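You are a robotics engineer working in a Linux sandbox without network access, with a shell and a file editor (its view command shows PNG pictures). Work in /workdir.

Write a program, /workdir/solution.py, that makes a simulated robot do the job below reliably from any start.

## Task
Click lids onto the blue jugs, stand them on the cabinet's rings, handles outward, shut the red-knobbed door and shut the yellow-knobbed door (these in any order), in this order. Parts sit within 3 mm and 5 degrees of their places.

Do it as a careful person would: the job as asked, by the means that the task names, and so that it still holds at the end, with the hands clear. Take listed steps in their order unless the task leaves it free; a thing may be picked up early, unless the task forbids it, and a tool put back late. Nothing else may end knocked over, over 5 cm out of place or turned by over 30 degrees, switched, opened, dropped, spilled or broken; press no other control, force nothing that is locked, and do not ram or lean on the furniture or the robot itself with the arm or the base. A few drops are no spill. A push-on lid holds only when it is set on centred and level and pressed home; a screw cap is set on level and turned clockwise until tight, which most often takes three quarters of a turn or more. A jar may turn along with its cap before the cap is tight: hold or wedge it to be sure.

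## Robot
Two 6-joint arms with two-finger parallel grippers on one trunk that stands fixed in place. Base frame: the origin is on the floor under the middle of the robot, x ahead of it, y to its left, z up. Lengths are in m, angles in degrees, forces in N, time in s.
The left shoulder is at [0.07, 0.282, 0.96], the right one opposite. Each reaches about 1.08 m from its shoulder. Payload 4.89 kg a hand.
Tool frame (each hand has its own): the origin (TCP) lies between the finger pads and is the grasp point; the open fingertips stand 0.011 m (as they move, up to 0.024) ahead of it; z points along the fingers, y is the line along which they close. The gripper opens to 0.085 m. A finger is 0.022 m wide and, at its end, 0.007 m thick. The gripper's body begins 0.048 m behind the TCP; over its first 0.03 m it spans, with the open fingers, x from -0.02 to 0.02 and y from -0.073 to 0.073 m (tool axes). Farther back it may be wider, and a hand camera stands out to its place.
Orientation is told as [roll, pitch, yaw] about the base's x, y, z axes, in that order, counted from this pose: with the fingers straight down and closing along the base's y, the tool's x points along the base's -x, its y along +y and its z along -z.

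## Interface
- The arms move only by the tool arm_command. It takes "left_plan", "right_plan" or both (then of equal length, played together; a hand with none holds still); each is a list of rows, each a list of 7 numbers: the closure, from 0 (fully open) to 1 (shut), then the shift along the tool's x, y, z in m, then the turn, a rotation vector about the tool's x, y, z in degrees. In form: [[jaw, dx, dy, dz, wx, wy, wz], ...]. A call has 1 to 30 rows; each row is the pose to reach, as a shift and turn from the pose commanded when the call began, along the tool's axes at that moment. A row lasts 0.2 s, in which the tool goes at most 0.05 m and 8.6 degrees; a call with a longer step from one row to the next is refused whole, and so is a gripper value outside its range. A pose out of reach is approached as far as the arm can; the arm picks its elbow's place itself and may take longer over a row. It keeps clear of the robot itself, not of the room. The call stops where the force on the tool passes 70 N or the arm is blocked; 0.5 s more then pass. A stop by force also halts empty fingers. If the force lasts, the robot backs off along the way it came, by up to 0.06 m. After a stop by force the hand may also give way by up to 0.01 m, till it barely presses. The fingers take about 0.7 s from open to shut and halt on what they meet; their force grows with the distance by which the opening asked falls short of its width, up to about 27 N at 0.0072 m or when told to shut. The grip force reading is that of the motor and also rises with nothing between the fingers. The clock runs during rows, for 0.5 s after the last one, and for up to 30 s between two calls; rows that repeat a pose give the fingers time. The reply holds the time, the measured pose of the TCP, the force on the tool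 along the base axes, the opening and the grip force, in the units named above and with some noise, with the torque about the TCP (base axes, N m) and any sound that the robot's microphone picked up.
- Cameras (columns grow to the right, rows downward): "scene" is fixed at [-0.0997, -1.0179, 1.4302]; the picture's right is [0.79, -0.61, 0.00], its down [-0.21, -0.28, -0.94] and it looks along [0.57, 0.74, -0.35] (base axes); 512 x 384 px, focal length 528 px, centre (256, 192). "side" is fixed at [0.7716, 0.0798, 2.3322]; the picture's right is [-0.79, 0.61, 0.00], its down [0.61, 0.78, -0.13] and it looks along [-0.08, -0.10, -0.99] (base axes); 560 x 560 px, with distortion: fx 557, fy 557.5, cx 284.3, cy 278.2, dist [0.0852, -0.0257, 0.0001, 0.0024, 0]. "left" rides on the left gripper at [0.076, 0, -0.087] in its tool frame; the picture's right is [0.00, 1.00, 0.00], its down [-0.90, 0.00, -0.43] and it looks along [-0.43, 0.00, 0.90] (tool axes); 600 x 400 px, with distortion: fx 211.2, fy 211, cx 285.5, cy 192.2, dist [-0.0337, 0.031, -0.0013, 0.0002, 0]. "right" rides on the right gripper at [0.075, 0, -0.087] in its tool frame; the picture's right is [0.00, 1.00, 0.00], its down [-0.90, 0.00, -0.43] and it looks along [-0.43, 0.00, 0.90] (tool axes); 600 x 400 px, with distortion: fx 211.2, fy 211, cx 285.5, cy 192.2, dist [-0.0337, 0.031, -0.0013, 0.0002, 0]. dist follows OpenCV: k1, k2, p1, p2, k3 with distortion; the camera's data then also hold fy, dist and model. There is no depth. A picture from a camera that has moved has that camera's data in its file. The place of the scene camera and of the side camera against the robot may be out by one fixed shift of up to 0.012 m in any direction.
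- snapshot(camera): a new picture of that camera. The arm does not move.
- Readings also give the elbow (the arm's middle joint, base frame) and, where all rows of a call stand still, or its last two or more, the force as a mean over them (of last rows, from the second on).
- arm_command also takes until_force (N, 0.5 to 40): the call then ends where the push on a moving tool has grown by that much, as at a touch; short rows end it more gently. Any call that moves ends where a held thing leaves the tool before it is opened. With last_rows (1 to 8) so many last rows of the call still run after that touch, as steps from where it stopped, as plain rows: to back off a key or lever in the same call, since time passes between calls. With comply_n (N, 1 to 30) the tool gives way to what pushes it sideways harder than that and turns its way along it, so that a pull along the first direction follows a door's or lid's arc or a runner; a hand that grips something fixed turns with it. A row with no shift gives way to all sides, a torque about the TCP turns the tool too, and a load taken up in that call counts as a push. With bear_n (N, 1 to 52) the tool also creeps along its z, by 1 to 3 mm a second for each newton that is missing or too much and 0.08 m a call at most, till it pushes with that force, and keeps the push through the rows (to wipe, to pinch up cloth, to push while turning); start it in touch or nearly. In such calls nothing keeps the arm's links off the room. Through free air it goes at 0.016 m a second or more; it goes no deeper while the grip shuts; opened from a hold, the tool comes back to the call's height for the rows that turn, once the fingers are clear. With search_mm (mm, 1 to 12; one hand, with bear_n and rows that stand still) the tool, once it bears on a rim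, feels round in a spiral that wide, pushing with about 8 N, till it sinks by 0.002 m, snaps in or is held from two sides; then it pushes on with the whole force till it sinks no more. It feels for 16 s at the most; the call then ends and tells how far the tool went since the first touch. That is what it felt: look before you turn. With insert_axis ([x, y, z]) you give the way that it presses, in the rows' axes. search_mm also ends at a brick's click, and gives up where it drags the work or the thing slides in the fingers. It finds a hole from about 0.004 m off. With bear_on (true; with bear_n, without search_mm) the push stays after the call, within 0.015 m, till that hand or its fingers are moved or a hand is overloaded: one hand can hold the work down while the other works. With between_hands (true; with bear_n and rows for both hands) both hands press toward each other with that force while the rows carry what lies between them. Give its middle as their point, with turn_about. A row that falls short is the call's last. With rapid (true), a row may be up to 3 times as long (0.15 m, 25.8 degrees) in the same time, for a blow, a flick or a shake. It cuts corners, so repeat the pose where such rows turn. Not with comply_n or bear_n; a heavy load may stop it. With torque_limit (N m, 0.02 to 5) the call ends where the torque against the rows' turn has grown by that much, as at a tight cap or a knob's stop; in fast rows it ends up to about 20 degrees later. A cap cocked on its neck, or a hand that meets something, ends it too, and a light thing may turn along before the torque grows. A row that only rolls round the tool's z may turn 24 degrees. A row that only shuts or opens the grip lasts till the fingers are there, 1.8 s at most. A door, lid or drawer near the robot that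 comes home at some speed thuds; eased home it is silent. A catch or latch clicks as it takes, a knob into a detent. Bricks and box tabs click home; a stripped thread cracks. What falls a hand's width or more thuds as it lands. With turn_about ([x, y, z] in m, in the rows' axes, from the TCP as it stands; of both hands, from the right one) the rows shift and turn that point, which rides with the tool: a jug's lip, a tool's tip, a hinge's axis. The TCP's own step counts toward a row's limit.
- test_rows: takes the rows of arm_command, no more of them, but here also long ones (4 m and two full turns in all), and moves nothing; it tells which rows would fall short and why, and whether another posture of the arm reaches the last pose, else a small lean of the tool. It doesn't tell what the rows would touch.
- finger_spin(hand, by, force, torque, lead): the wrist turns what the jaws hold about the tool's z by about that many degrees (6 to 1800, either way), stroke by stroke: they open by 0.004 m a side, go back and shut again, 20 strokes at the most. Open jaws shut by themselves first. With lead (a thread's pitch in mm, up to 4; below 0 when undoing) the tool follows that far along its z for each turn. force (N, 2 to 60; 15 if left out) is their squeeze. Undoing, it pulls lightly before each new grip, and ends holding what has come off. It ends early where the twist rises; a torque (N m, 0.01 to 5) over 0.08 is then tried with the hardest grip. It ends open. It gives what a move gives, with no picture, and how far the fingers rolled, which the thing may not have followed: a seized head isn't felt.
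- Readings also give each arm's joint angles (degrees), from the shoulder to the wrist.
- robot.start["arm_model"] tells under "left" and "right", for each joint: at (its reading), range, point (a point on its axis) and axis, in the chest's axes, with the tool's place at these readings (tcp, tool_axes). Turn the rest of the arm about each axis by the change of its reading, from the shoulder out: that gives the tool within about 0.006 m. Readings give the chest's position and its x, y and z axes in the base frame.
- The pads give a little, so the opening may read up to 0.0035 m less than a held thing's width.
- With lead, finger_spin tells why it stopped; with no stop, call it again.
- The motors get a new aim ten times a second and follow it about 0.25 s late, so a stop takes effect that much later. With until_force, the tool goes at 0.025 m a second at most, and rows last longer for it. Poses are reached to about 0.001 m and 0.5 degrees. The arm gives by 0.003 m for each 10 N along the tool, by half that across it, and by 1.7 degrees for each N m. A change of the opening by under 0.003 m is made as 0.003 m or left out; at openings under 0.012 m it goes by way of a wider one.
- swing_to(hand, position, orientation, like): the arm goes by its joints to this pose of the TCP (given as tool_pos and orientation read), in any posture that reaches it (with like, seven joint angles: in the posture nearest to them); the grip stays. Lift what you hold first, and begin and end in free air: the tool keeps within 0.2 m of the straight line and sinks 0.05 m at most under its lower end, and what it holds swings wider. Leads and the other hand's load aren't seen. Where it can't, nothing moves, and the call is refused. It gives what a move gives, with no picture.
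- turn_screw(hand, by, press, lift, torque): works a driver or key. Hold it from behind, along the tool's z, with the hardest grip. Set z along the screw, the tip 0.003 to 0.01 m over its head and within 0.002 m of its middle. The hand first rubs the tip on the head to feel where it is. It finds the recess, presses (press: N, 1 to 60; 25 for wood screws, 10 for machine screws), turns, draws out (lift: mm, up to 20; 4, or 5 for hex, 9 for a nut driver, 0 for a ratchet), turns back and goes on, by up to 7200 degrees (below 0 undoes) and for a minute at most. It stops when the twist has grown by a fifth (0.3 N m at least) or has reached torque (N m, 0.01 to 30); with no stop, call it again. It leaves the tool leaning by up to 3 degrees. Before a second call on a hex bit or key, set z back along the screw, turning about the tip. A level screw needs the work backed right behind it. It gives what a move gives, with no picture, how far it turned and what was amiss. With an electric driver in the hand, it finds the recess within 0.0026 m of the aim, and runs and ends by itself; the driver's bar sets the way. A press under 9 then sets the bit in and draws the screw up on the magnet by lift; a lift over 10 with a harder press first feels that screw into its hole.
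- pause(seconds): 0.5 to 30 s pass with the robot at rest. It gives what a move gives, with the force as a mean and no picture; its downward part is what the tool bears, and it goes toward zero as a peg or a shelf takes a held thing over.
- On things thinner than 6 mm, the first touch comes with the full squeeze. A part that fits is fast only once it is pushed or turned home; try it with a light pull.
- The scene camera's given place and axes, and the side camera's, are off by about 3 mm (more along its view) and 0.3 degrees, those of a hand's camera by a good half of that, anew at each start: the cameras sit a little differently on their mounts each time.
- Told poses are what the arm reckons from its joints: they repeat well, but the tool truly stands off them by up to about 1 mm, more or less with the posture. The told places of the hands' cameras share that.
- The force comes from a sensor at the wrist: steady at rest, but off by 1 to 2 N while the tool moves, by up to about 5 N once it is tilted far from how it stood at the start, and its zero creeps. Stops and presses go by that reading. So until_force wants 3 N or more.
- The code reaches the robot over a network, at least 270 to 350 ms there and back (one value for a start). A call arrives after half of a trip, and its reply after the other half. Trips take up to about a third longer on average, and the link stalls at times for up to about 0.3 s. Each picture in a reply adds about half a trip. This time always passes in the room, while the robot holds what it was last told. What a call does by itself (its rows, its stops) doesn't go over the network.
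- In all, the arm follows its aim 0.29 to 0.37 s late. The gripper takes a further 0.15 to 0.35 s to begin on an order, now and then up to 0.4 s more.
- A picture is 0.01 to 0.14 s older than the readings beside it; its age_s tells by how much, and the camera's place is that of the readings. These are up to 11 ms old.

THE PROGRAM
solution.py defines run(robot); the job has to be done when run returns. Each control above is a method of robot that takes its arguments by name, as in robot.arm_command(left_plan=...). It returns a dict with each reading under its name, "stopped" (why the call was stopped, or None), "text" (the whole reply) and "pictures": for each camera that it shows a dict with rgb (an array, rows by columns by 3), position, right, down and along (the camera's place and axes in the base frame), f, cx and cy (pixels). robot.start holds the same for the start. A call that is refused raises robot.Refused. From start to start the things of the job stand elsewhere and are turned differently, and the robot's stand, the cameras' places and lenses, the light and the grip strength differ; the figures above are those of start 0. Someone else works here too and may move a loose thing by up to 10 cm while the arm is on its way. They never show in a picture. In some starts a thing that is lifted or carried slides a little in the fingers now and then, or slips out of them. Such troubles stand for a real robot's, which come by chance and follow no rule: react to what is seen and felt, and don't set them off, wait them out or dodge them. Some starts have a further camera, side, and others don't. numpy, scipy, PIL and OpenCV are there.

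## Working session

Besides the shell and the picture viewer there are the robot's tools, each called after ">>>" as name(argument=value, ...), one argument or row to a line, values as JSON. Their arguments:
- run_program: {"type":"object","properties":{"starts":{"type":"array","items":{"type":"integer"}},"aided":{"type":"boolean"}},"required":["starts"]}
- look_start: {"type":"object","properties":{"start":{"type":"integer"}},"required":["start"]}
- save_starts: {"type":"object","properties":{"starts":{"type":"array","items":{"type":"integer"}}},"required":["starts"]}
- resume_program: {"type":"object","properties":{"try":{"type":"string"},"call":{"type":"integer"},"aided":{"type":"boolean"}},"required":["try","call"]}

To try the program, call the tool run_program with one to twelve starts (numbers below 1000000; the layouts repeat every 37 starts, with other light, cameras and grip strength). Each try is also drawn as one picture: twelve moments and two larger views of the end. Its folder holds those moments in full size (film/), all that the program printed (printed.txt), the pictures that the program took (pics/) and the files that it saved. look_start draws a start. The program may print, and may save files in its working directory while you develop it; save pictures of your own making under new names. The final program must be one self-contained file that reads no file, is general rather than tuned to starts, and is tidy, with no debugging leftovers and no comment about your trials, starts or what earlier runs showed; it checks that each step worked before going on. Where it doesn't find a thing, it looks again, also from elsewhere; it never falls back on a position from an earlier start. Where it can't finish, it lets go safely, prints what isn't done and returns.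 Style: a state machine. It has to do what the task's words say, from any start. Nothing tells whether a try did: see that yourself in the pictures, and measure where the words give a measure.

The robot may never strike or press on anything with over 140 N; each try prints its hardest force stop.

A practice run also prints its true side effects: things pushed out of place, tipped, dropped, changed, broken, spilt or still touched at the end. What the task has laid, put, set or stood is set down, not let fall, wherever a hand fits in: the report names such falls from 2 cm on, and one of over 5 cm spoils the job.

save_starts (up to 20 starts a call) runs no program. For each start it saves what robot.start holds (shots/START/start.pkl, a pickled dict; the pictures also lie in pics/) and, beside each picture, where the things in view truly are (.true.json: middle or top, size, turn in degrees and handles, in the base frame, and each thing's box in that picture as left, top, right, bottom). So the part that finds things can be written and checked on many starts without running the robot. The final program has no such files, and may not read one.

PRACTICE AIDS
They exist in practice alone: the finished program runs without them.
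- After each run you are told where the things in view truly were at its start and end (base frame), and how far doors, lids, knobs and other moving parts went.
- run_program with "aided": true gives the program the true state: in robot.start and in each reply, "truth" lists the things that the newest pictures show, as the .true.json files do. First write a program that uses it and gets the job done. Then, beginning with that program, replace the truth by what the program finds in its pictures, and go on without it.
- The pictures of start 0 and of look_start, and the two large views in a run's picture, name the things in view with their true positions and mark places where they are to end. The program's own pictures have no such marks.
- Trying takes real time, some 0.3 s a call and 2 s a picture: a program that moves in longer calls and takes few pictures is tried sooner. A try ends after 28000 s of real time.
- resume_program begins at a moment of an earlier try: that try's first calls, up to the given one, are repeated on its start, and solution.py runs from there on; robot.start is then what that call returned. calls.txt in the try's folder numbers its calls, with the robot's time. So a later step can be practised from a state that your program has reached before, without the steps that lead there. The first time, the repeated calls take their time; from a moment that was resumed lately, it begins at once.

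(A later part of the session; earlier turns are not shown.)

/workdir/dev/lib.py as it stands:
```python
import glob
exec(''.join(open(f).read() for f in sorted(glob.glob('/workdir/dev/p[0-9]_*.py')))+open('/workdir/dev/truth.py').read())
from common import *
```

```bash
cd /workdir/dev; cat p1_geometry.py p2_world.py
```

```text
"""Clicks lids onto the blue jugs, stands them on the cabinet's rings with the handles outward
and shuts both doors.

A state machine (Job) drives the work. Things are found by fitting their known shapes to the
pictures of the hand cameras; every move is planned against a model of the scene.
Poses are 4 x 4 matrices in the base frame; lengths are in m, angles in degrees.
"""
import copy
import itertools
from collections import Counter
from dataclasses import dataclass, field

import cv2
import numpy as np
from scipy import ndimage
from scipy.spatial.transform import Rotation

# ---------------------------------------------------------------------------- shapes of the things

# Jug frame: origin in the middle of the foot, z up the axis, x toward the handle.
JUG_HEIGHT = 0.147
JUG_FOOT_RADIUS = 0.0355
JUG_RIM_RADIUS = 0.0453
# The ways it lies: its middle's height, its axis' rise and its handle's turn from straight down.
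LYING_WAYS = {'left': (0.0405, 3.8, 66.0), 'right': (0.0405, 3.8, -66.0), 'on handle': (0.083, 10.0, 0.0)}
HANDLE_WIDTH = 0.023
HANDLE_THICKNESS = 0.009
# Along the handle: the distance from the axis, the height, the thickness and the width.
HANDLE = np.array([[0.0460, 0.1386, 0.0092, 0.0239], [0.0720, 0.1353, 0.0100, 0.0226],
                   [0.0788, 0.1280, 0.0094, 0.0224], [0.0810, 0.1200, 0.0090, 0.0222],
                   [0.0815, 0.1000, 0.0086, 0.0205], [0.0813, 0.0818, 0.0082, 0.0189],
                   [0.0784, 0.0603, 0.0068, 0.0162], [0.0764, 0.0463, 0.0061, 0.0134]])

# Lid frame: origin in the middle of the plug's end, z up, x along the tab.
LID_RADIUS = 0.0443
LID_PLUG_RADIUS = 0.0425
LID_FLANGE = 0.0245
LID_HEIGHT = 0.046
LID_SEAT = 0.128
TAB_LENGTH = 0.032
TAB_WIDTH = 0.012

# Cabinet frame: origin on the board midway between the hinges, x to the right, y into the cabinet.
CABINET_HALF_WIDTH = 0.1835
CABINET_DEPTH = 0.157
CABINET_HEIGHT = 0.255
CABINET_WALL = 0.0115
CABINET_FLOOR = 0.0095
RING_RADIUS = 0.041
RING_SPOTS = np.array([[-0.1125, 0.095], [0.0, 0.095], [0.1125, 0.095]])
DOOR_WIDTH = 0.183
DOOR_THICKNESS = 0.013
DOOR_STOP = 120.0
DOOR_SIDE = {'red': -1, 'yellow': 1}
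KNOB = (0.1676, 0.0276, 0.150)
KNOB_RADIUS = 0.012
BOARD_X, BOARD_Y, BOARD_THICKNESS = 0.43, (-0.186, 0.174), 0.012
TABLE_EDGE = -0.21

X, Y, Z = np.eye(3)

# ---------------------------------------------------------------------------------------- poses


def shift(x=0.0, y=0.0, z=0.0):
    pose = np.eye(4)
    pose[:3, 3] = x, y, z
    return pose


def turn(axis, degrees):
    pose = np.eye(4)
    pose[:3, :3] = Rotation.from_rotvec(np.multiply(axis, degrees), degrees=True).as_matrix()
    return pose


def nudge(values):
    """The pose given by a shift (m) and a rotation vector (rad)."""
    pose = shift(*values[:3])
    pose[:3, :3] = Rotation.from_rotvec(values[3:]).as_matrix()
    return pose


inverse = np.linalg.inv
FINGERS_DOWN = np.diag([-1.0, 1.0, -1.0, 1.0])


def hand_pose(point, heading=0.0, lean=0.0, roll=0.0):
    """The tool at a point, its fingers leaning from straight down toward a heading."""
    return shift(*point) @ turn(Z, heading) @ turn(Y, -lean) @ FINGERS_DOWN @ turn(Z, roll)


def apply(pose, points):
    return np.asarray(points, float) @ np.swapaxes(pose[..., :3, :3], -1, -2) + (
        pose[..., None, :3, 3] if pose.ndim > 2 else pose[:3, 3])


def unit(vectors):
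    return vectors / np.maximum(np.linalg.norm(vectors, axis=-1, keepdims=True), 1e-12)


def wrap(degrees):
    return (degrees + 180.0) % 360.0 - 180.0


def heading_of(vector):
    return np.degrees(np.arctan2(vector[1], vector[0]))


def tilt_of(pose):
    return np.degrees(np.arccos(np.clip(pose[2, 2], -1.0, 1.0)))


def gap(a, b):
    """The distance and the angle between two poses."""
    cosine = (np.sum(a[..., :3, :3] * b[..., :3, :3], axis=(-1, -2)) - 1.0) / 2.0
    return (np.linalg.norm(a[..., :3, 3] - b[..., :3, 3], axis=-1),
            np.degrees(np.arccos(np.clip(cosine, -1.0, 1.0))))


def along(a, b, parts):
    """The poses at these parts of the straight way from a to b."""
    parts = np.asarray(parts)[:, None]
    swing = Rotation.from_matrix(a[:3, :3].T @ b[:3, :3]).as_rotvec()
    poses = np.tile(np.eye(4), (len(parts), 1, 1))
    poses[:, :3, :3] = a[:3, :3] @ Rotation.from_rotvec(parts * swing).as_matrix()
    poses[:, :3, 3] = a[:3, 3] + parts * (b[:3, 3] - a[:3, 3])
    return poses


def between(a, b, step, step_angle):
    """Evenly spaced poses on the straight way from a to b, without a and with b."""
    distance, angle = gap(a, b)
    count = int(max(1, np.ceil(distance / step), np.ceil(angle / step_angle)))
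    return along(a, b, np.arange(1, count + 1) / count)


def circle(radius, height, count=48):
    angle = np.arange(count) * 2.0 * np.pi / count
    return np.stack([radius * np.cos(angle), radius * np.sin(angle), np.full(count, height)], 1)


def beads(a, b, radius, count):
    """A row of spheres (x, y, z, radius) from a to b."""
    return np.c_[np.linspace(a, b, count), np.full(count, radius)]


def moved(pose, spheres):
    return np.c_[apply(pose, spheres[:, :3]), spheres[:, 3]]


def jug_radius(height):
    return np.interp(height, [0.0, 0.12, JUG_HEIGHT], [JUG_FOOT_RADIUS, 0.043, JUG_RIM_RADIUS])


def standing(x, y, z, heading):
    return shift(x, y, z) @ turn(Z, heading)


def lying(x, y, z, heading, way):
    """A jug on its side on a top at height z, its middle over x, y and its mouth toward the heading."""
    height, rise, roll = LYING_WAYS[way]
    return standing(x, y, z + height, heading) @ turn(Y, 90.0 - rise) @ standing(0.0, 0.0, -JUG_HEIGHT / 2, roll)
# ------------------------------------------------------------------------------ the scene's model


@dataclass(eq=False)
class Solid:
    """A box with half sizes, grown by a radius in its own x and y."""
    pose: np.ndarray
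    half: tuple
    radius: float = 0.0
    support: bool = False

    def distance(self, points):
        pose = self.pose.astype(np.float32)
        out = np.abs((points - pose[:3, 3]) @ pose[:3, :3]) - np.float32(self.half)
        x, y, z = out[..., 0], out[..., 1], out[..., 2]
        flat = (np.hypot(np.maximum(x, 0), np.maximum(y, 0))
                + np.minimum(np.maximum(x, y), 0) - np.float32(self.radius))
        return np.hypot(np.maximum(flat, 0), np.maximum(z, 0)) + np.minimum(np.maximum(flat, z), 0)


def box(frame, x, y, z, support=False):
    low, high = np.sort(np.array([x, y, z], float), axis=1).T
    return Solid(frame @ shift(*(low + high) / 2), tuple((high - low) / 2), 0.0, support)


def drum(frame, radius, low, high):
    return Solid(frame @ shift(z=(low + high) / 2), (0.0, 0.0, (high - low) / 2), radius)


def rod(a, b, radius):
    frame = shift(*a)
    frame[:3, :3] = Rotation.align_vectors([b - a], [Z])[0].as_matrix()
    return drum(frame, radius, -radius, np.linalg.norm(b - a) + radius)


@dataclass(eq=False)
class Lid:
    pose: np.ndarray
    failures: Counter = field(default_factory=Counter)  # by hand and kind of grasp

    @property
    def middle(self):
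        return apply(self.pose, [0.0, 0.0, LID_FLANGE])

    def solids(self):
        return [drum(self.pose, LID_RADIUS, 0.0, 0.029),
                box(self.pose, (-TAB_LENGTH / 2, TAB_LENGTH / 2), (-TAB_WIDTH / 2, TAB_WIDTH / 2),
                    (0.029, LID_HEIGHT))]

    def spheres(self):
        return np.c_[np.r_[circle(0.032, 0.012, 12), [[0.0, 0.0, 0.012]]], np.full(13, 0.0125)]


@dataclass(eq=False)
class Jug:
    pose: np.ndarray
    tab: float = None  # the turn of its lid's tab from the handle; None without a lid
    clicked: bool = False
    placed: bool = False
    failures: Counter = field(default_factory=Counter)
    left: list = field(default_factory=list)  # the poses that it was taken from

    @property
    def upright(self):
        return tilt_of(self.pose) < 30.0

    @property
    def lidded(self):
        return self.tab is not None

    @property
    def middle(self):
        return apply(self.pose, [0.0, 0.0, JUG_HEIGHT / 2])

    def seat(self):
        """The pose of its lid in its own frame."""
        return standing(0.0, 0.0, LID_SEAT, self.tab or 0.0)

    def solids(self):
        half = HANDLE_WIDTH / 2
        parts = [drum(self.pose, jug_radius(0.07), 0.0, 0.07),
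                 drum(self.pose, JUG_RIM_RADIUS + 0.001, 0.07, JUG_HEIGHT),
                 box(self.pose, (0.04, 0.084), (-half, half), (0.13, 0.145)),
                 box(self.pose, (0.072, 0.087), (-half, half), (0.045, 0.13))]
        return parts + (Lid(self.pose @ self.seat()).solids() if self.lidded else [])

    def spheres(self):
        parts = [[[0.0, 0.0, h, jug_radius(h)] for h in (0.037, 0.06, 0.083, 0.104)],
                 np.c_[circle(0.024, 0.012, 8), np.full(8, 0.012)],
                 np.c_[circle(0.032, 0.136, 10), np.full(10, 0.015)],
                 [[r, 0.0, h, 0.011] for r, h in HANDLE[1:, :2]]]
        if self.lidded:
            parts.append([[0.0, 0.0, LID_SEAT + 0.03, 0.02]])
        return np.concatenate(parts)


@dataclass
class Scene:
    cabinet: np.ndarray = None
    doors: dict = field(default_factory=lambda: dict.fromkeys(DOOR_SIDE, DOOR_STOP))
    jugs: list = field(default_factory=list)
    lids: list = field(default_factory=list)
    surveyed: bool = True

    def local(self, points):
        return apply(inverse(self.cabinet), points)

    def door_frame(self, colour, angle=None):
        """Origin at the hinge's foot, x along the door, y out of its outer face (mirrored for one door)."""
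        side = DOOR_SIDE[colour]
        angle = self.doors[colour] if angle is None else angle
        return (self.cabinet @ shift(side * CABINET_HALF_WIDTH) @ turn(Z, side * angle)
                @ np.diag([-side, -1.0, 1.0, 1.0]))

    def door_solids(self, colour, angle=None):
        frame = self.door_frame(colour, angle)
        along, out, up = KNOB
        return [box(frame, (0.0, DOOR_WIDTH), (0.0, DOOR_THICKNESS), (0.0, CABINET_HEIGHT)),
                box(frame, (along - 0.013, along + 0.013), (0.0, out + 0.008), (up - 0.013, up + 0.013))]

    def ring(self, index):
        """The pose of a jug that stands on a ring with its handle outward."""
        return self.cabinet @ standing(*RING_SPOTS[index], CABINET_FLOOR, -90.0)

    def free_rings(self, jug):
        """The numbers of the rings that no other jug stands on."""
        return [index for index in range(len(RING_SPOTS))
                if all(gap(self.ring(index), other.pose)[0] > 0.05 for other in self.jugs if other is not jug)]

    def inside(self, points):
        x, y, _ = np.moveaxis(self.local(points), -1, 0)
        return (abs(x) < CABINET_HALF_WIDTH) & (0.0 < y) & (y < CABINET_DEPTH)

    def top_under(self, points, radius=0.0):
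        """The height of what a thing with a foot of that radius stands on at each point."""
        x, y, _ = np.moveaxis(self.local(points), -1, 0)
        on_board = (abs(x) < BOARD_X + radius) & (BOARD_Y[0] - radius < y) & (y < BOARD_Y[1] + radius)
        return self.cabinet[2, 3] + self.inside(points) * CABINET_FLOOR - ~on_board * BOARD_THICKNESS

    def steady(self, jug):
        """Whether a jug stands well away from the board's edge, so that it can be pressed on."""
        tops = self.top_under(apply(jug.pose, circle(0.02, 0.0, 8)))
        return jug.upright and tilt_of(jug.pose) < 3.0 and np.ptp(tops) == 0.0

    def walls(self):
        frame, wide, inner = self.cabinet, CABINET_HALF_WIDTH, CABINET_HALF_WIDTH - CABINET_WALL
        depth, height = (0.0, CABINET_DEPTH), (0.0, CABINET_HEIGHT)
        return [box(frame, (-wide, -inner), depth, height), box(frame, (inner, wide), depth, height),
                box(frame, (-wide, wide), (CABINET_DEPTH - 0.008, CABINET_DEPTH), height)]

    def screens(self, without=()):
        """What may hide a thing from a camera."""
        rail = box(self.cabinet, (-CABINET_HALF_WIDTH, CABINET_HALF_WIDTH), (0.0, CABINET_WALL),
                   (CABINET_HEIGHT - 0.013, CABINET_HEIGHT))
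        doors = [self.door_solids(colour)[0] for colour in DOOR_SIDE if colour not in without]
        things = [solid for thing in self.jugs + self.lids if thing not in without for solid in thing.solids()[:2]]
        return self.walls() + [rail] + doors + things

    def furniture(self):
        """The cabinet, what it stands on, and the parts of the room that the arms keep out of."""
        frame, wide, table = self.cabinet, CABINET_HALF_WIDTH, -BOARD_THICKNESS
        return self.walls() + [
            box(frame, (-wide, wide), (0.0, CABINET_DEPTH), (CABINET_HEIGHT - 0.013, CABINET_HEIGHT)),
            box(frame, (-wide, wide), (0.0, CABINET_DEPTH), (-0.1, CABINET_FLOOR), support=True),
            box(frame, (-BOARD_X, BOARD_X), BOARD_Y, (-0.1, 0.0), support=True),
            box(frame, (-BOARD_X, BOARD_X), (BOARD_Y[1] - 0.01, BOARD_Y[1]), (0.0, 0.012), support=True),
            box(frame, (-1.5, 1.5), (TABLE_EDGE, 1.0), (-0.7, table), support=True),
            box(frame, (-0.45, 1.5), (0.27, 1.0), (table, 0.22)),
            box(frame, (-1.5, -0.45), (0.29, 1.0), (table, 0.03)),
            box(frame, (0.60, 1.5), (-1.5, TABLE_EDGE), (-0.7, 1.5))]

    def solids(self, without=()):
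        solids = self.furniture()
        if not self.surveyed:
            solids.append(box(self.cabinet, (-1.0, 1.0), (TABLE_EDGE - 0.03, 0.3), (0.0, CABINET_HEIGHT)))
        for colour in DOOR_SIDE:
            if colour not in without:
                solids += self.door_solids(colour)
        for thing in self.jugs + self.lids:
            if thing not in without:
                solids += thing.solids()
        return solids


def clearance_of(points, radii, solids):
    """For each set of spheres, the least distance to the solids (cut off at 0.06 m)."""
    points, radii = points.astype(np.float32), radii.astype(np.float32)
    least = np.full(len(points), 0.06, np.float32)
    if not points.size:
        return least
    middle = (points.min(axis=1) + points.max(axis=1)) / 2
    extent = (np.linalg.norm(points - middle[:, None], axis=2) + radii).max(axis=1)
    for solid in solids:
        near = np.flatnonzero(solid.distance(middle) - extent < least)
        if near.size:
            least[near] = np.minimum(least[near], (solid.distance(points[near]) - radii).min(axis=1))
    return least


# ------------------------------------------------------------------------------ the robot's model

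FULL_OPENING = 0.085


def tip_reach(opening):
    """How far the fingertips stand ahead of the TCP."""
    return np.sqrt(0.0571 ** 2 - (opening / 2 - 0.005) ** 2) - 0.0325


def finger_spheres(opening):
    half, tip = opening / 2, tip_reach(opening)
    elbow = np.interp(opening, [0.0, 0.045, FULL_OPENING], [0.056, 0.061, 0.063]), tip - 0.096
    knuckle = half + 0.024, tip - 0.052
    one = np.concatenate([
        [[x, half + 0.0055, tip - back, 0.0058] for x in (-0.0055, 0.0055) for back in (0.005, 0.017, 0.03)],
        [[0.0, half + 0.012, tip - 0.042, 0.012]],
        *[beads((x, *knuckle), (x, *elbow), 0.009, 4) for x in (-0.009, 0.009)]])
    return np.r_[one, one * [1, -1, 1, 1]]


HAND_SPHERES = np.concatenate([
    beads((0, -0.02, -0.07), (0, 0.02, -0.07), 0.024, 3),
    beads((0, 0, -0.105), (0, 0, -0.205), 0.042, 5),
    beads((0.083, 0, -0.101), (0.05, 0, -0.118), 0.02, 2),
    [[-0.043, y, z, 0.017] for y in (-0.01, 0.01) for z in (-0.096, -0.112)]])


class Kinematics:
    """Closed-form inverse kinematics of one arm, with the elbow up and the wrist not flipped."""

    def __init__(self, model, chest):
        points = apply(chest, model['point'])
        across = unit(chest[:3, :3] @ model['axis'][1])
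        self.sign = np.sign(model['axis'][0][2])
        self.base = points[0]

        def flat(vector):
            return np.linalg.norm(vector - (vector @ across) * across)

        tcp, fingers = apply(chest, model['tcp']), chest[:3, :3] @ model['tool_axes'][2]
        link = unit(chest[:3, :3] @ model['axis'][5])
        self.upper, self.fore = flat(points[3] - points[1]), flat(points[4] - points[3])
        self.link = abs((tcp - points[4]) @ link)
        self.tool = (tcp - points[5]) @ fingers
        self.offset = (points[5] - self.base) @ across
        self.limits = np.delete(np.array(model['range']), 2, axis=0) + [6.0, -6.0]
        self.limits[2, 0] = 14.0
        self.limits[4] = 22.0, 158.0

    def solve(self, poses):
        """Joint angles, whether they are allowed, and the arm's corner points for each pose."""
        fingers = poses[:, :3, 2]
        wrist = poses[:, :3, 3] - self.tool * fingers - self.base
        out = np.hypot(wrist[:, 0], wrist[:, 1])
        swing = np.arctan2(wrist[:, 1], wrist[:, 0]) - np.arcsin(np.clip(self.offset / out, -1, 1))
        ahead = np.stack([np.cos(swing), np.sin(swing), 0 * swing], 1)
        across = np.cross(Z, ahead)
        link = unit(np.cross(fingers, across))
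        joint = wrist - self.link * link
        reach, height = np.sum(joint * ahead, 1), joint[:, 2]
        cosine = (reach ** 2 + height ** 2 - self.upper ** 2 - self.fore ** 2) / (2 * self.upper * self.fore)
        elbow = np.arccos(np.clip(cosine, -1, 1))
        shoulder = np.arctan2(reach, height) - np.arctan2(self.fore * np.sin(elbow),
                                                          self.upper + self.fore * np.cos(elbow))

        def about(axis, a, b):
            return np.arctan2(np.sum(np.cross(a, b) * axis, 1), np.sum(a * b, 1))

        angles = np.degrees(np.stack([
            self.sign * swing, shoulder, elbow,
            shoulder + elbow - np.arctan2(np.sum(link * ahead, 1), link[:, 2]) + np.pi / 2,
            np.pi / 2 - self.sign * about(link, np.cross(across, link), fingers),
            self.sign * about(fingers, -link, poses[:, :3, 0])], 1))
        angles[:, 3] = wrap(angles[:, 3] - 100.0) + 100.0
        allowed = np.all((angles > self.limits[:, 0]) & (angles < self.limits[:, 1]), 1) & (out > 0.19)
        bend = self.upper * (np.sin(shoulder)[:, None] * ahead + np.cos(shoulder)[:, None] * Z)
        inward = self.offset * across
        corners = self.base + np.stack([inward, bend + inward, bend, joint - 1.1 * inward,
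                                        joint - 0.02 * link, wrist + 0.02 * link], 1)
        return angles, allowed, corners

    @staticmethod
    def spheres(corners):
        """The middles and radii of spheres round the upper arm, the forearm and the wrist."""
        rows = [(0, 1, 0.062, 6), (2, 3, 0.052, 8), (3, 4, 0.048, 4), (4, 5, 0.048, 4)]
        points = [np.linspace(corners[:, a], corners[:, b], count, axis=1) for a, b, _, count in rows]
        return np.concatenate(points, 1), np.concatenate([np.full(n, r) for _, _, r, n in rows])

    def solids(self, pose):
        corners = self.solve(pose[None])[2][0]
        return [rod(corners[a], corners[a + 1], 0.065) for a in range(5)] + [
            drum(pose, 0.1, -self.tool - 0.06, 0.03)]


def trunk_solids(chest, arms):
    return [box(chest, (-0.1, 0.155), (-0.55, 0.55), (-0.22, -0.155)), drum(chest, 0.07, -1.0, 1.0)] + [
        drum(shift(*arm.base), 0.075, -0.17, 0.08) for arm in arms]


class Space:
    """Where one arm, with its fingers' opening and its load, can go among solids."""

    MARGIN = 0.022

    def __init__(self, kinematics, solids, trunk, opening, load=None):
        self.kinematics, self.solids, self.trunk = kinematics, solids, trunk
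        self.fingers = finger_spheres(opening)
        self.load = np.zeros((0, 4)) if load is None else load

    def clearance(self, poses, touching=False):
        """The room left at each pose, -1 where it is out of reach. With touching, the load and
        the fingers may come down to what supports things."""
        _, allowed, corners = self.kinematics.solve(poses)
        room = np.full(len(poses), -1.0)
        poses, corners = poses[allowed], corners[allowed]
        arm, arm_radii = self.kinematics.spheres(corners)
        solids = self.solids + self.trunk
        upright = [solid for solid in solids if not solid.support]
        hand = apply(poses, HAND_SPHERES[:, :3])
        load = apply(poses, self.load[:, :3])
        parts = [clearance_of(arm[:, :6], arm_radii[:6], self.solids),
                 clearance_of(arm[:, 6:], arm_radii[6:], solids),
                 clearance_of(hand, HAND_SPHERES[:, 3], solids),
                 clearance_of(apply(poses, self.fingers[:, :3]), self.fingers[:, 3],
                              upright if touching else solids),
                 clearance_of(load, self.load[:, 3], upright if touching else solids)]
        ends = np.concatenate([hand, load[:, :4]], 1)
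        radii = np.r_[HAND_SPHERES[:, 3], self.load[:4, 3]]
        own = np.linalg.norm(ends[:, :, None] - arm[:, None, :13], axis=3) - radii[:, None] - arm_radii[:13]
        room[allowed] = np.min(parts + [own.min(axis=(1, 2), initial=1.0)], axis=0)
        return room

    def line_room(self, a, b, touching=False):
        """The poses on the straight way from a to b and the room at each; -1 where a joint would jump."""
        poses = np.concatenate([a[None], between(a, b, 0.012, 3.0)])
        angles, allowed, _ = self.kinematics.solve(poses)
        if not allowed[1:].all() or np.abs(np.diff(angles, axis=0)).max() > 15.0:
            return poses, np.full(len(poses), -1.0)
        return poses, self.clearance(poses, touching)

    def route(self, start, goal, turn_weight=0.002):
        """Way points to the goal, with two corners at most and room to spare; None if there are none."""
        ends = np.array([start, goal])
        end_room = self.clearance(ends)
        if end_room[1] < 0.0:
            return None

        def free(a, b):
            poses, room = self.line_room(a, b)
            distance, angle = gap(poses[:, None], ends[None])
            needed = (end_room - 0.002 + 0.1 * (distance + 0.001 * angle)).min(axis=1)
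            return bool(np.all(room[1:] >= np.clip(needed[1:], -0.01, self.MARGIN)))

        def length(a, b):
            distance, angle = gap(a, b)
            return np.hypot(distance, turn_weight * angle)

        if free(start, goal):
            return [goal]
        nodes = self.corners(start, goal)
        first, last = length(nodes, start), length(nodes, goal)
        cost = first[:, None] + length(nodes[:, None], nodes[None]) + last[None] + 0.05
        cost[np.diag_indices(len(nodes))] -= 0.05
        cost[gap(nodes[:, None], nodes[None])[1] > 170.0] = np.inf
        leaves, arrives = {}, {}
        for _ in range(1500):
            i, j = np.unravel_index(np.argmin(cost), cost.shape) if cost.size else (None, None)
            if i is None or not np.isfinite(cost[i, j]):
                break
            if i not in leaves:
                leaves[i] = free(start, nodes[i])
            if leaves[i] and j not in arrives:
                arrives[j] = free(nodes[j], goal)
            if not leaves[i]:
                cost[i] = np.inf
            elif not arrives[j]:
                cost[:, j] = np.inf
            elif i == j or free(nodes[i], nodes[j]):
                return [nodes[i], goal] if i == j else [nodes[i], nodes[j], goal]
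            else:
                cost[i, j] = np.inf
        return None

    def corners(self, start, goal, count=260):
        """Free poses to route through; they keep the load as level as it is at one of the ends."""
        rng = np.random.default_rng(0)
        nodes = []
        for end in (start, goal):
            inward = unit((self.kinematics.base - end[:3, 3]) * [1, 1, 0])
            for up, back in itertools.product((0.0, 0.05, 0.1, 0.16, 0.23, 0.3), (0.0, 0.08, 0.16)):
                nodes += [shift(*(up * Z + back * inward)) @ end, shift(z=up) @ end @ shift(z=-back - 0.05)]
        low = np.minimum(start[:3, 3], goal[:3, 3]) - [0.25, 0.25, 0.0]
        high = np.maximum(start[:3, 3], goal[:3, 3]) + [0.12, 0.2, 0.3]
        for _ in range(4 * count):
            end = (start, goal)[rng.integers(2)]
            if not len(self.load) and rng.random() < 0.3:
                end = FINGERS_DOWN
            node = turn(Z, rng.choice([0.0, rng.normal(0.0, 40.0), rng.uniform(-180.0, 180.0)])) @ end
            node[:3, 3] = rng.uniform(low, high)
            nodes.append(node)
        nodes = np.array(nodes)
        return nodes[self.clearance(nodes) > self.MARGIN][:count]
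```

```bash
cd /workdir/dev; cat p3_plans.py p4_hands.py offplan.py truth.py common.py; cat o1.txt o2.txt
```

```text
# ---------------------------------------------------------------------------- grasps and transfers


@dataclass(eq=False)
class Grasp:
    kind: str
    tool: np.ndarray  # the tool's pose in the thing's frame
    opening: float  # of the fingers on their way in and out
    width: float  # of what they close on
    cost: float


def tab_grasps(seat=np.eye(4)):
    grasps = []
    for heading, lean in itertools.product((0, 180), (0, 15, -15, 28, -28, 40)):
        sine, cosine = np.sin(np.radians(lean)), np.cos(np.radians(lean))
        height = 0.030 + 0.011 * abs(sine) + tip_reach(TAB_WIDTH) * cosine
        tool = seat @ turn(Z, heading) @ hand_pose((-0.017 * sine, 0.0, height), 0.0, lean)
        grasps.append(Grasp('tab', tool, 0.04, TAB_WIDTH, (lean / 40) ** 2 + 0.2 * (lean < 0)))
    return grasps


def handle_grasps():
    """Pinches of the handle's two edges at its bend, where the jug can't swing between the pads."""
    return [Grasp('shelve' if lean > 50 else 'handle',
                  hand_pose((0.074, 0.0, 0.133), 180.0, lean, roll) @ shift(z=-0.001 - 0.003 * (lean < 50)),
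                  0.042, HANDLE_WIDTH, abs(lean - 65) / 30 if lean > 50 else 0.4)
            for lean, roll in [(65, 0), (55, 0), (73, 0), (40, 0), (25, 0), (10, 0), (25, 180), (10, 180)]]


def rim_grasps():
    grasps = []
    for azimuth, way, lean in itertools.product((60, 90, 120, 240, 270, 300), (90, -90),
                                                (0, 15, -15, 30, -30, 45, -45)):
        depth = 0.010 / np.cos(np.radians(lean)) + 0.0055 * abs(np.tan(np.radians(lean)))
        tool = (turn(Z, azimuth) @ hand_pose((0.0435, 0.0, JUG_HEIGHT - 0.009), way, lean)
                @ shift(z=depth - tip_reach(0.0)))
        grasps.append(Grasp('rim', tool, 0.03, 0.002, 0.8 + (lean / 45) ** 2 * 0.5))
    return grasps


def flat_grasps():
    """Pinches of the handle's inner and outer face, from beside the jug."""
    grasps = []
    for side, roll, lean in itertools.product((1, -1), (0, 180), (135, 120, 105, 90, 75, 60, 45, 35)):
        sine, cosine = np.sin(np.radians(lean)), abs(np.cos(np.radians(lean)))
        tool = hand_pose((0.0815, -side * 0.006, 0.092), side * -90.0, lean, roll)
        tool = tool @ shift(z=-tip_reach(HANDLE_THICKNESS) - 0.0077 * cosine / sine)
        grasps.append(Grasp('flat', tool, 0.032, HANDLE_THICKNESS, 0.5 + abs(lean - 60) / 150))
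    return grasps


def body_grasps():
    """Grips across the body of a lying jug, near its foot."""
    return [Grasp('body', turn(Z, azimuth) @ hand_pose((0.0, 0.0, 0.035), 180.0, 90.0, roll) @ shift(z=-0.001),
                  FULL_OPENING, 2 * jug_radius(0.035), 2.0)
            for azimuth in (90, 114, 135, 180, 225, 246, 270) for roll in (0, 180)]


def grasps_of(thing):
    if isinstance(thing, Lid):
        return tab_grasps()
    if not thing.upright:
        return flat_grasps() + body_grasps() + ([] if thing.lidded else rim_grasps())
    return handle_grasps() + (tab_grasps(thing.seat()) if thing.lidded else rim_grasps())


@dataclass(eq=False)
class Transfer:
    """One pick and place; with onto, that of a lid to that jug."""
    hand: object
    thing: object
    grasp: Grasp
    target: np.ndarray
    cost: float
    onto: Jug = None


class Planner:
    """Chooses the hand, the grasp and the place for each move of a thing."""

    WAY_IN = 0.06
    LIFT = 0.03
    SEAT_LIFT = 0.045
    SHELF_LIFT = 0.02
    SHELF_WAY = 0.165

    def __init__(self, scene, hands, trunk):
        self.scene, self.hands, self.trunk = scene, hands, trunk

    def space(self, hand, opening, load=None, without=(), parked=True):
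        """The free space of a hand; the other one counts as parked or as where it is."""
        other = next(h for h in self.hands if h is not hand)
        solids = self.scene.solids(without) + other.kinematics.solids(other.park if parked else other.pose)
        return Space(hand.kinematics, solids, self.trunk, opening, load)

    def way_out(self, pose):
        """The poses that a thing passes on its straight ways up from where it rests."""
        if pose[2, 3] > self.scene.cabinet[2, 3] + 0.1:
            return [shift(z=self.SEAT_LIFT) @ pose]
        if not self.scene.inside(pose[:3, 3]):
            return [shift(z=self.LIFT) @ pose]
        raised = shift(z=self.SHELF_LIFT) @ pose
        return [raised, shift(*-self.SHELF_WAY * self.scene.cabinet[:3, 1]) @ raised]

    def prices(self, hand, thing, grasps, poses, without=()):
        """For each pose and grasp, the cost of taking or leaving the thing there; inf if it can't be done."""
        poses = np.reshape(poses, (-1, 4, 4))
        prices = np.full((len(poses), len(grasps)), np.inf)
        clear = np.reshape([self.way_out(pose)[-1] for pose in poses], (-1, 4, 4))
        solids = self.space(hand, 0.0, without=(thing, *without)).solids
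        for k, grasp in enumerate(grasps):
            empty = Space(hand.kinematics, solids, self.trunk, grasp.opening)
            loaded = Space(hand.kinematics, solids, self.trunk, grasp.width,
                           moved(inverse(grasp.tool), thing.spheres()))
            held = poses @ grasp.tool
            room, good = np.full(len(poses), 0.06), np.arange(len(poses))
            for space, tools in ((empty, held), (empty, held @ shift(z=-self.WAY_IN)),
                                 (empty, held @ shift(z=-self.WAY_IN / 2)), (loaded, clear @ grasp.tool)):
                if good.size:
                    room[good] = np.minimum(room[good], space.clearance(tools[good], touching=True))
                    good = np.flatnonzero(room > 0.003)
            angles = hand.kinematics.solve(held[good])[0]
            strain = np.maximum(35.0 - angles[:, 2], 0.0) / 30 + np.maximum(abs(angles[:, 5]) - 150, 0.0) / 20
            prices[good, k] = (grasp.cost / 2 + strain + np.maximum(0.025 - room[good], 0.0) * 50
                               + 0.4 * thing.failures[hand, grasp.kind])
        return prices

    def spots(self, thing, upright=True):
        """Free poses on the board and on the table to leave a thing in, and what each costs."""
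        scene = self.scene
        if upright:
            places = ([(x, -0.085, 0.0) for x in RING_SPOTS[:, 0]]
                      + [(s * x, y, 0.3) for s in (1, -1) for x in (0.3, 0.37, 0.49, 0.56)
                         for y in (-0.125, -0.06, 0.01, 0.08)])
            turns = [(heading,) for heading in range(-180, 180, 30)]
            feet = circle(JUG_FOOT_RADIUS + 0.012, 0.0, 8)
        else:
            places = [(s * x, y, 0.3) for s in (1, -1) for x in (0.32, 0.55, 0.62) for y in (-0.08, 0.0, 0.08)]
            turns = list(itertools.product(range(-180, 180, 30), ('left', 'right')))
            feet = [(r, 0.0, h) for r in (0.0, 0.095) for h in (-0.01, JUG_HEIGHT + 0.01)]
        poses, costs = [], []
        for (x, y, cost), turned in itertools.product(places, turns):
            top = scene.top_under(apply(scene.cabinet, (x, y, 0.0)))
            pose = scene.cabinet @ (standing if upright else lying)(x, y, top - scene.cabinet[2, 3], *turned)
            corners = apply(pose, feet)
            if np.all(scene.top_under(corners) == top) and scene.local(corners)[:, 1].min() > TABLE_EDGE + 0.02:
                poses.append(pose)
                costs.append(cost)
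        poses, spheres = np.array(poses), thing.spheres()
        solids = [solid for solid in scene.solids((thing,)) + self.trunk if not solid.support]
        room = clearance_of(apply(poses, spheres[:, :3]), spheres[:, 3], solids)
        costs = np.array(costs) + (0.06 - room) * 10
        for pose in [thing.pose, *getattr(thing, 'left', ())]:
            distance, angle = gap(poses, pose)
            costs += 4.0 * ((distance < 0.03) & (angle < 20.0))
        return poses[room > 0.022], costs[room > 0.022]

    def transfers(self, thing, poses, rest):
        """The transfers that take a thing to one of the poses, given what each pose costs afterward."""
        poses, rest = poses[np.isfinite(rest)], rest[np.isfinite(rest)]
        distance, angle = gap(poses, thing.pose)
        moves = []
        for hand in self.hands if len(poses) else ():
            grasps = grasps_of(thing)
            taking = self.prices(hand, thing, grasps, thing.pose)[0]
            grasps = [grasp for grasp, price in zip(grasps, taking) if price < np.inf]
            total = self.prices(hand, thing, grasps, poses) + taking[taking < np.inf]
            total += (rest + 1.0 + 2.0 * distance + angle / 600)[:, None]
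            moves += [Transfer(hand, thing, grasps[k], poses[i], total[i, k])
                      for i, k in zip(*np.nonzero(total < np.inf))]
        return moves

    def onward_costs(self, jug, poses, goals, rest, grasps):
        """For each pose, what it costs to take the jug from there to the best of the goals."""
        goals, rest = goals[np.isfinite(rest)], rest[np.isfinite(rest)]
        costs = np.full(len(poses), np.inf)
        ways = 1.0 + 2.0 * gap(poses[:, None], goals[None])[0] + rest
        for hand in self.hands if len(goals) else ():
            taking = self.prices(hand, jug, grasps, poses)
            for k in np.flatnonzero(np.isfinite(taking).any(axis=0)):
                leaving = self.prices(hand, jug, grasps[k:k + 1], goals)[:, 0]
                costs = np.minimum(costs, taking[:, k] + (ways + leaving).min(axis=1))
        return costs

    def routable(self, move):
        """Whether the hand gets from its park to the thing, and with it to the target."""
        hand, thing, grasp = move.hand, move.thing, move.grasp
        loaded = self.space(hand, grasp.width, moved(inverse(grasp.tool), thing.spheres()), (thing,))
        start, end = (self.way_out(pose)[-1] @ grasp.tool for pose in (thing.pose, move.target))
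        return loaded.route(start, end) is not None and self.space(hand, grasp.opening).route(
            hand.park, thing.pose @ grasp.tool @ shift(z=-self.WAY_IN)) is not None

    def best(self, moves):
        """The cheapest move that can be routed; a grasp that fails twice is passed over."""
        misses = Counter()
        for move in sorted(moves, key=lambda move: move.cost):
            key = (move.hand, move.grasp, move.thing)
            if misses[key] < 2 and sum(misses.values()) < 16:
                if self.routable(move):
                    return move
                misses[key] += 1
        return None

    def lid_transfers(self, jug, place):
        """The transfers of a loose lid onto a jug whose foot is at that place."""
        seats = np.array([standing(*place + LID_SEAT * Z, heading) for heading in range(-180, 180, 20)])
        moves, grasps = [], tab_grasps()
        for hand in self.hands:
            seating = self.prices(hand, Lid(np.eye(4)), grasps, seats, (jug,))
            for lid in self.scene.lids if np.isfinite(seating).any() else ():
                distance, angle = gap(seats, lid.pose)
                total = (seating + self.prices(hand, lid, grasps, lid.pose)[0]
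                         + (2.0 * distance + angle / 600 + jug.failures[hand, 'seat'])[:, None])
                moves += [Transfer(hand, lid, grasps[k], seats[i], total[i, k], jug)
                          for i, k in zip(*np.nonzero(total < np.inf))]
        return moves

    def lid_move(self, jugs):
        """A lid's transfer onto one of the jugs, chosen so that the other lids suit the other jugs."""
        lids, worst = self.scene.lids, 5.0
        moves = [move for jug in jugs if self.scene.steady(jug) for move in self.lid_transfers(jug, jug.pose[:3, 3])]
        pairs = {(jug, lid): min([m.cost for m in moves if m.onto is jug and m.thing is lid] + [worst])
                 for jug in jugs for lid in lids}
        for move in moves:
            others = [jug for jug in jugs if jug is not move.onto]
            move.cost = 1.1 * move.cost + min(
                sum(pairs[pair] for pair in zip(others, order))
                for order in itertools.permutations(lid for lid in lids if lid is not move.thing))
        return self.best(moves)

    def standing_move(self, jug):
        """The first transfer toward standing a jug where one of the lids can go on it."""
        poses, costs = self.spots(jug)
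        places, place_of = np.unique(poses[:, :3, 3].round(4), axis=0, return_inverse=True)
        seating = [min([move.cost for move in self.lid_transfers(jug, place)] + [np.inf]) for place in places]
        rest = costs + np.array(seating)[place_of.ravel()] / 2
        move = self.best(self.transfers(jug, poses, rest))
        if move is None:
            onward = self.onward_costs(jug, poses, poses, rest, handle_grasps() + rim_grasps()[::3])
            move = self.best(self.transfers(jug, poses, costs + onward))
        return move or self.turning_move(jug, poses, costs)

    def turning_move(self, jug, goals, rest):
        """A transfer that lays a lying jug down so that it can be stood up at one of the goals."""
        if jug.upright:
            return None
        poses, costs = self.spots(jug, upright=False)
        onward = self.onward_costs(jug, poses, goals, rest, flat_grasps())
        return self.best(self.transfers(jug, poses, costs + onward))

    def shelving_move(self, jug, rings):
        """The first transfer toward standing a jug on one of the rings."""
        goals = np.array([self.scene.ring(index) for index in rings])
        rest = np.array([0.5 * (index == 1) for index in rings])
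        move = self.best([move for move in self.transfers(jug, goals, rest) if move.grasp.kind == 'shelve'])
        if move is None:
            poses, costs = self.spots(jug)
            shelving = [grasp for grasp in handle_grasps() if grasp.kind == 'shelve']
            rest = costs + self.onward_costs(jug, poses, goals, rest, shelving)
            grasps = handle_grasps() + tab_grasps(jug.seat())
            move = (self.best(self.transfers(jug, poses, rest))
                    or self.best(self.transfers(jug, poses, costs + self.onward_costs(jug, poses, poses, rest, grasps)))
                    or self.turning_move(jug, poses, costs))
        return move

    def clearing_move(self, things):
        """A transfer that takes one of the things to a roomier place, out of the others' way."""
        return self.best([move for thing in things for move in self.transfers(thing, *self.spots(thing))])

    def next_move(self):
        """The next transfer of the job, lids first; None if there is none that can be done."""
        scene = self.scene
        loose = sorted((jug for jug in scene.jugs if not jug.placed),
                       key=lambda jug: (not jug.upright, not scene.inside(jug.middle), abs(scene.local(jug.middle)[0])))
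        bare = [jug for jug in loose if not jug.lidded]
        if bare and scene.lids:
            moves = itertools.chain([self.lid_move(bare)], map(self.standing_move, bare))
        else:
            moves = (self.shelving_move(jug, scene.free_rings(jug)) for jug in loose if jug.clicked)
        return next(filter(None, moves), None) or self.clearing_move(loose + scene.lids)
# ------------------------------------------------------------------------------- driving the arms


class Trouble(Exception):
    """A step did not work out."""


class Hand:
    """One arm with its gripper: sends poses as rows and keeps the newest readings."""

    ROWS = 30

    def __init__(self, robot, side, readings, chest):
        self.robot, self.side, self.readings = robot, side, readings
        self.kinematics = Kinematics(robot.start['arm_model'][side], chest)
        outward = np.sign(self.kinematics.base[1])
        self.park = hand_pose(self.kinematics.base + [0.36, 0.14 * outward, 0.24], 15.0 * outward)
        self.aim = self.pose
        self.opening = FULL_OPENING
        self.heard = ''

    @property
    def pose(self):
        pose = shift(*self.readings[self.side + '_tool_pos'])
        angles = self.readings[self.side + '_orientation']
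        pose[:3, :3] = Rotation.from_euler('xyz', angles, degrees=True).as_matrix()
        return pose @ FINGERS_DOWN

    @property
    def width(self):
        return self.readings[self.side + '_gripper_width']

    @property
    def force(self):
        return np.array(self.readings[self.side + '_ft_force'])

    def send(self, poses, **options):
        """Plays the poses as the rows of one call; returns why it stopped early, if it did."""
        steps = inverse(self.aim) @ np.array(poses)
        turns = Rotation.from_matrix(steps[:, :3, :3]).as_rotvec(degrees=True)
        closure = np.full(len(steps), np.clip(1.0 - self.opening / FULL_OPENING, 0.0, 1.0))
        plan = {self.side + '_plan': np.c_[closure, steps[:, :3, 3], turns].tolist()}
        try:
            reply = self.robot.arm_command(**plan, **options)
        except self.robot.Refused as refusal:
            raise Trouble(f'the {self.side} arm refused a move: {refusal}') from refusal
        self.readings.update(reply)
        self.heard = ' '.join(line for line in reply['text'].splitlines() if line.startswith('heard'))
        self.aim = self.pose if reply['stopped'] else poses[-1]
        return reply['stopped']

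    def go(self, goal, speed=0.2):
        """Moves straight through free air, easing in and out."""
        for _ in range(3):
            distance, angle = gap(self.aim, goal)
            rows = max(7.5 * distance / speed, angle / 5.3 * max(1.0, 0.12 / speed), 2.0)
            for end in between(self.aim, goal, *np.array([distance, angle]) / np.ceil(rows / (self.ROWS - 1)) + 1e-6):
                count = int(np.ceil(rows / np.ceil(rows / (self.ROWS - 1))))
                part = np.arange(1, count + 1) / count
                line = between(self.aim, end, *np.array(gap(self.aim, end)) / 1000 + 1e-9)
                eased = np.ceil(part ** 2 * (3 - 2 * part) * len(line)).astype(int) - 1
                stopped = self.send([*line[np.minimum(eased, len(line) - 1)], end])
                if stopped:
                    raise Trouble(f'the {self.side} arm was stopped: {stopped}')
            distance, angle = gap(self.pose, goal)
            if distance < 0.0015 and angle < 1.0:
                return
            self.aim = self.pose
        if distance > 0.005 or angle > 3.0:
            raise Trouble(f'the {self.side} arm fell short of a pose')

    def feel(self, goal, force, step=0.004):
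        """Moves straight and slowly; True if it met that much force on the way."""
        line = between(self.aim, goal, step, 1.0)
        return any(self.send(line[k:k + self.ROWS], until_force=force) for k in range(0, len(line), self.ROWS))

    def grip(self, opening):
        if opening != self.opening:
            self.opening = opening
            self.send([self.aim])

    def rest(self, rows=2):
        self.send([self.aim] * rows)


from lib import *
import sys,time
class H:
    def __init__(s,side,st):
        s.side=side; s.kinematics=Kinematics(st['arm_model'][side],shift(*st['chest position'])); sg=1 if side=='left' else -1
        s.park=s.pose=hand_pose(s.kinematics.base+[0.36,0.14*sg,0.24],sg*15)
def desc(S,m):
    if m is None: return 'NONE'
    t=m.target; l=S.local(t[:3,3]); tool=m.thing.pose@m.grasp.tool
    if m.onto is not None: return '%s-LID%.0f'%(m.hand.side[0],180-tilt_of(tool))
    if S.inside(t[:3,3]): return '%s-RING%.0f'%(m.hand.side[0],180-tilt_of(tool))
    return '%s-%s%s%.0f>%.0f(%.2f,%.2f%s)'%(m.hand.side[0],'L'*isinstance(m.thing,Lid),m.grasp.kind,180-tilt_of(tool),180-tilt_of(t@m.grasp.tool),l[0],l[1],'' if tilt_of(t)<30 else ',lie')
def setup(n):
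    s,T=load(n); S=truth_scene(T); hands=[H('left',s),H('right',s)]
    return S,Planner(S,hands,trunk_solids(shift(*s['chest position']),[h.kinematics for h in hands]))
def simulate(S,P):
    out=[]
    for it in range(16):
        if all(j.placed for j in S.jugs): return out,True
        m=P.next_move(); out.append(desc(S,m))
        if m is None: break
        if m.onto is not None:
            S.lids.remove(m.thing); m.onto.tab=heading_of((inverse(m.onto.pose)@m.target)[:3,0]); m.onto.clicked=True
        else:
            if isinstance(m.thing,Jug): m.thing.left.append(m.thing.pose); m.thing.placed=bool(S.inside(m.target[:3,3]))
            m.thing.pose=m.target
    return out,False
if __name__=='__main__':
  for n in map(int,sys.argv[1:]):
    S,P=setup(n); t=time.time(); out,ok=simulate(S,P)
    print(n,'OK' if ok else 'FAIL',len(out),'%.0fs'%(time.time()-t),*out,flush=True)
def truth_jug(t):
    c=np.array(t['centre']); hp=np.array(t['handles'][0])
    if t['tilt']<30:
        h=t['yaw']-90; a=c-0.0185*turn(Z,h)[:3,0]
        return standing(a[0],a[1],round(c[2]-0.0735,4)-0.0005,h)
    best=None
    for side in LYING_WAYS:
        for h in t['yaw']-90+np.arange(-20,20,0.5):
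            P=lying(0,0,0.71,h,side); cc=apply(P,[0.0185,0,0.0735]); hh=apply(P,[0.0805,0,0.093])
            e=np.linalg.norm(((hh-cc)-(hp-c)))+0.001*max(0,abs(wrap(h-(t['yaw']-90)))-15)
            if best is None or e<best[0]: best=(e,shift(*(c-cc)[:2])@P,side,h,cc[2],hh[2])
    return best[1]
def truth_scene(T):
    D={t['name']:t for t in T}
    r=np.array(D['red-knobbed door']['pivot']);y=np.array(D['yellow-knobbed door']['pivot'])
    S=Scene(standing(*((r+y)/2),round(heading_of(y-r))))
    S.doors={'red':D['red-knobbed door']['now'],'yellow':D['yellow-knobbed door']['now']}
    S.jugs=[Jug(truth_jug(t)) for t in T if t['name']=='small blue jug']
    S.lids=[Lid(standing(*t['centre'][:2],t['centre'][2]-0.023,t['yaw']+90)) for t in T if t['name']=='blue lid']
    return S
import pickle, json, glob, os, numpy as np
def load(n):
    s=pickle.load(open(f'/workdir/shots/{n}/start.pkl','rb'))
    things={}
    for f in sorted(glob.glob(f'/workdir/shots/{n}/pics/*.true.json')):
        for t in json.load(open(f))['things']:
            things[(t['name'],tuple(t['centre']))]=t
    return s,list(things.values())
3 FAIL 16 155s r-LID0 l-LID15 r-Ltab0>0(0.11,-0.09) r-Ltab0>0(0.11,-0.09) r-Ltab0>0(0.11,-0.09) r-Ltab0>0(0.11,-0.09) r-Ltab0>0(0.11,-0.09) r-Ltab0>0(0.11,-0.09) r-Ltab0>0(0.11,-0.09) r-Ltab0>0(0.11,-0.09) r-Ltab0>0(0.11,-0.09) r-Ltab0>0(0.11,-0.09) r-Ltab0>0(0.11,-0.09) r-Ltab0>0(0.11,-0.09) r-Ltab0>0(0.11,-0.09) r-Ltab0>0(0.11,-0.09)
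35 OK 10 30s r-LID0 r-LID15 l-handle10>10(-0.49,-0.12) l-LID0 r-tab15>15(0.37,-0.12) r-RING65 l-tab0>0(-0.30,0.08) r-RING65 l-tab0>0(0.00,-0.09) r-RING65
32 FAIL 16 122s r-LID0 l-flat35>60(-0.37,-0.06) l-LID0 l-rim67>15(-0.00,-0.08) l-shelve65>65(-0.37,-0.06) l-tab0>0(-0.37,-0.06) l-tab0>0(-0.37,-0.06) l-tab0>0(-0.37,-0.06) l-tab0>0(-0.37,-0.06) l-tab0>0(-0.37,-0.06) r-tab0>0(0.37,0.01) r-tab0>0(0.37,0.01) r-tab0>0(0.37,0.01) r-tab0>0(0.37,0.01) r-tab0>0(0.37,0.01) r-tab0>0(0.37,0.01)
16 OK 11 68s r-LID0 l-handle10>10(-0.37,0.01) l-LID0 l-flat35>60(-0.11,-0.09) l-LID0 l-RING65 r-tab15>15(0.37,-0.06) l-tab0>0(-0.11,-0.09) r-RING65 r-shelve65>65(0.11,-0.08) l-RING65
1 OK 10 36s r-LID0 r-LID15 r-rim30>30(0.00,-0.09) r-LID0 l-tab0>0(0.00,-0.09) r-RING65 l-tab0>0(-0.11,-0.09) r-RING65 l-tab0>0(-0.11,-0.09) r-RING65
2 OK 7 47s r-LID15 r-LID0 r-LID15 l-handle10>10(-0.11,-0.09) r-RING65 l-RING55 r-RING55
4 OK 9 32s r-LID15 r-LID15 r-LID0 r-tab15>15(0.00,-0.08) r-RING65 r-tab15>15(0.11,-0.08) r-RING65 l-shelve65>65(-0.37,-0.06) r-RING65
5 OK 10 36s r-LID0 r-LID0 l-handle10>10(-0.49,-0.12) r-LID15 r-tab0>0(-0.11,-0.08) r-RING65 r-tab0>0(0.11,-0.08) r-RING65 l-tab0>0(-0.11,-0.08) r-RING65
11 OK 10 37s r-LID0 r-LID15 l-rim86>0(-0.37,0.08) r-LID0 r-tab0>0(0.11,-0.09) r-RING65 r-tab0>0(-0.11,-0.09) r-RING65 l-tab0>0(-0.11,-0.09) r-RING65
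0 OK 9 128s r-LID0 l-LID15 r-flat30>105(0.37,-0.13) r-LID0 l-handle40>40(-0.11,-0.09) r-RING65 r-RING55 r-tab0>0(0.11,-0.09) l-RING65
17 OK 14 167s r-LID15 r-LID0 l-tab0>0(-0.49,0.08) l-handle25>25(-0.37,-0.06) l-LID0 r-tab0>0(-0.11,-0.09) r-RING65 r-tab15>15(0.11,-0.08) r-RING65 l-tab0>0(-0.37,0.08) l-shelve65>65(-0.37,0.08) l-shelve65>65(-0.30,0.01) l-shelve65>65(-0.37,-0.06) r-RING65
28 OK 10 45s r-LID0 r-LID15 l-rim86>0(-0.37,0.08) r-LID0 r-tab0>0(-0.11,-0.09) r-RING65 l-tab0>0(-0.37,0.08) r-RING65 r-tab15>15(0.11,-0.09) r-RING65
13 OK 11 82s r-LID15 r-LID28 l-flat30>105(-0.49,-0.12) r-LID0 l-tab0>0(-0.37,0.08) l-tab0>0(-0.11,-0.08) r-RING65 r-tab28>28(0.11,-0.08) r-RING65 l-tab0>0(-0.37,0.01) r-RING55
23 OK 9 25s r-LID0 l-LID15 l-flat35>60(-0.49,0.08) l-LID0 r-tab15>15(0.11,-0.08) r-RING65 l-RING65 l-tab0>0(-0.37,-0.06) r-RING65
34 OK 10 37s r-LID0 l-LID15 l-flat24>90(-0.37,-0.06) l-LID15 l-tab0>0(-0.11,-0.09) l-RING65 r-tab15>15(0.11,-0.08) l-RING65 l-shelve65>65(-0.37,-0.06) r-RING65
```

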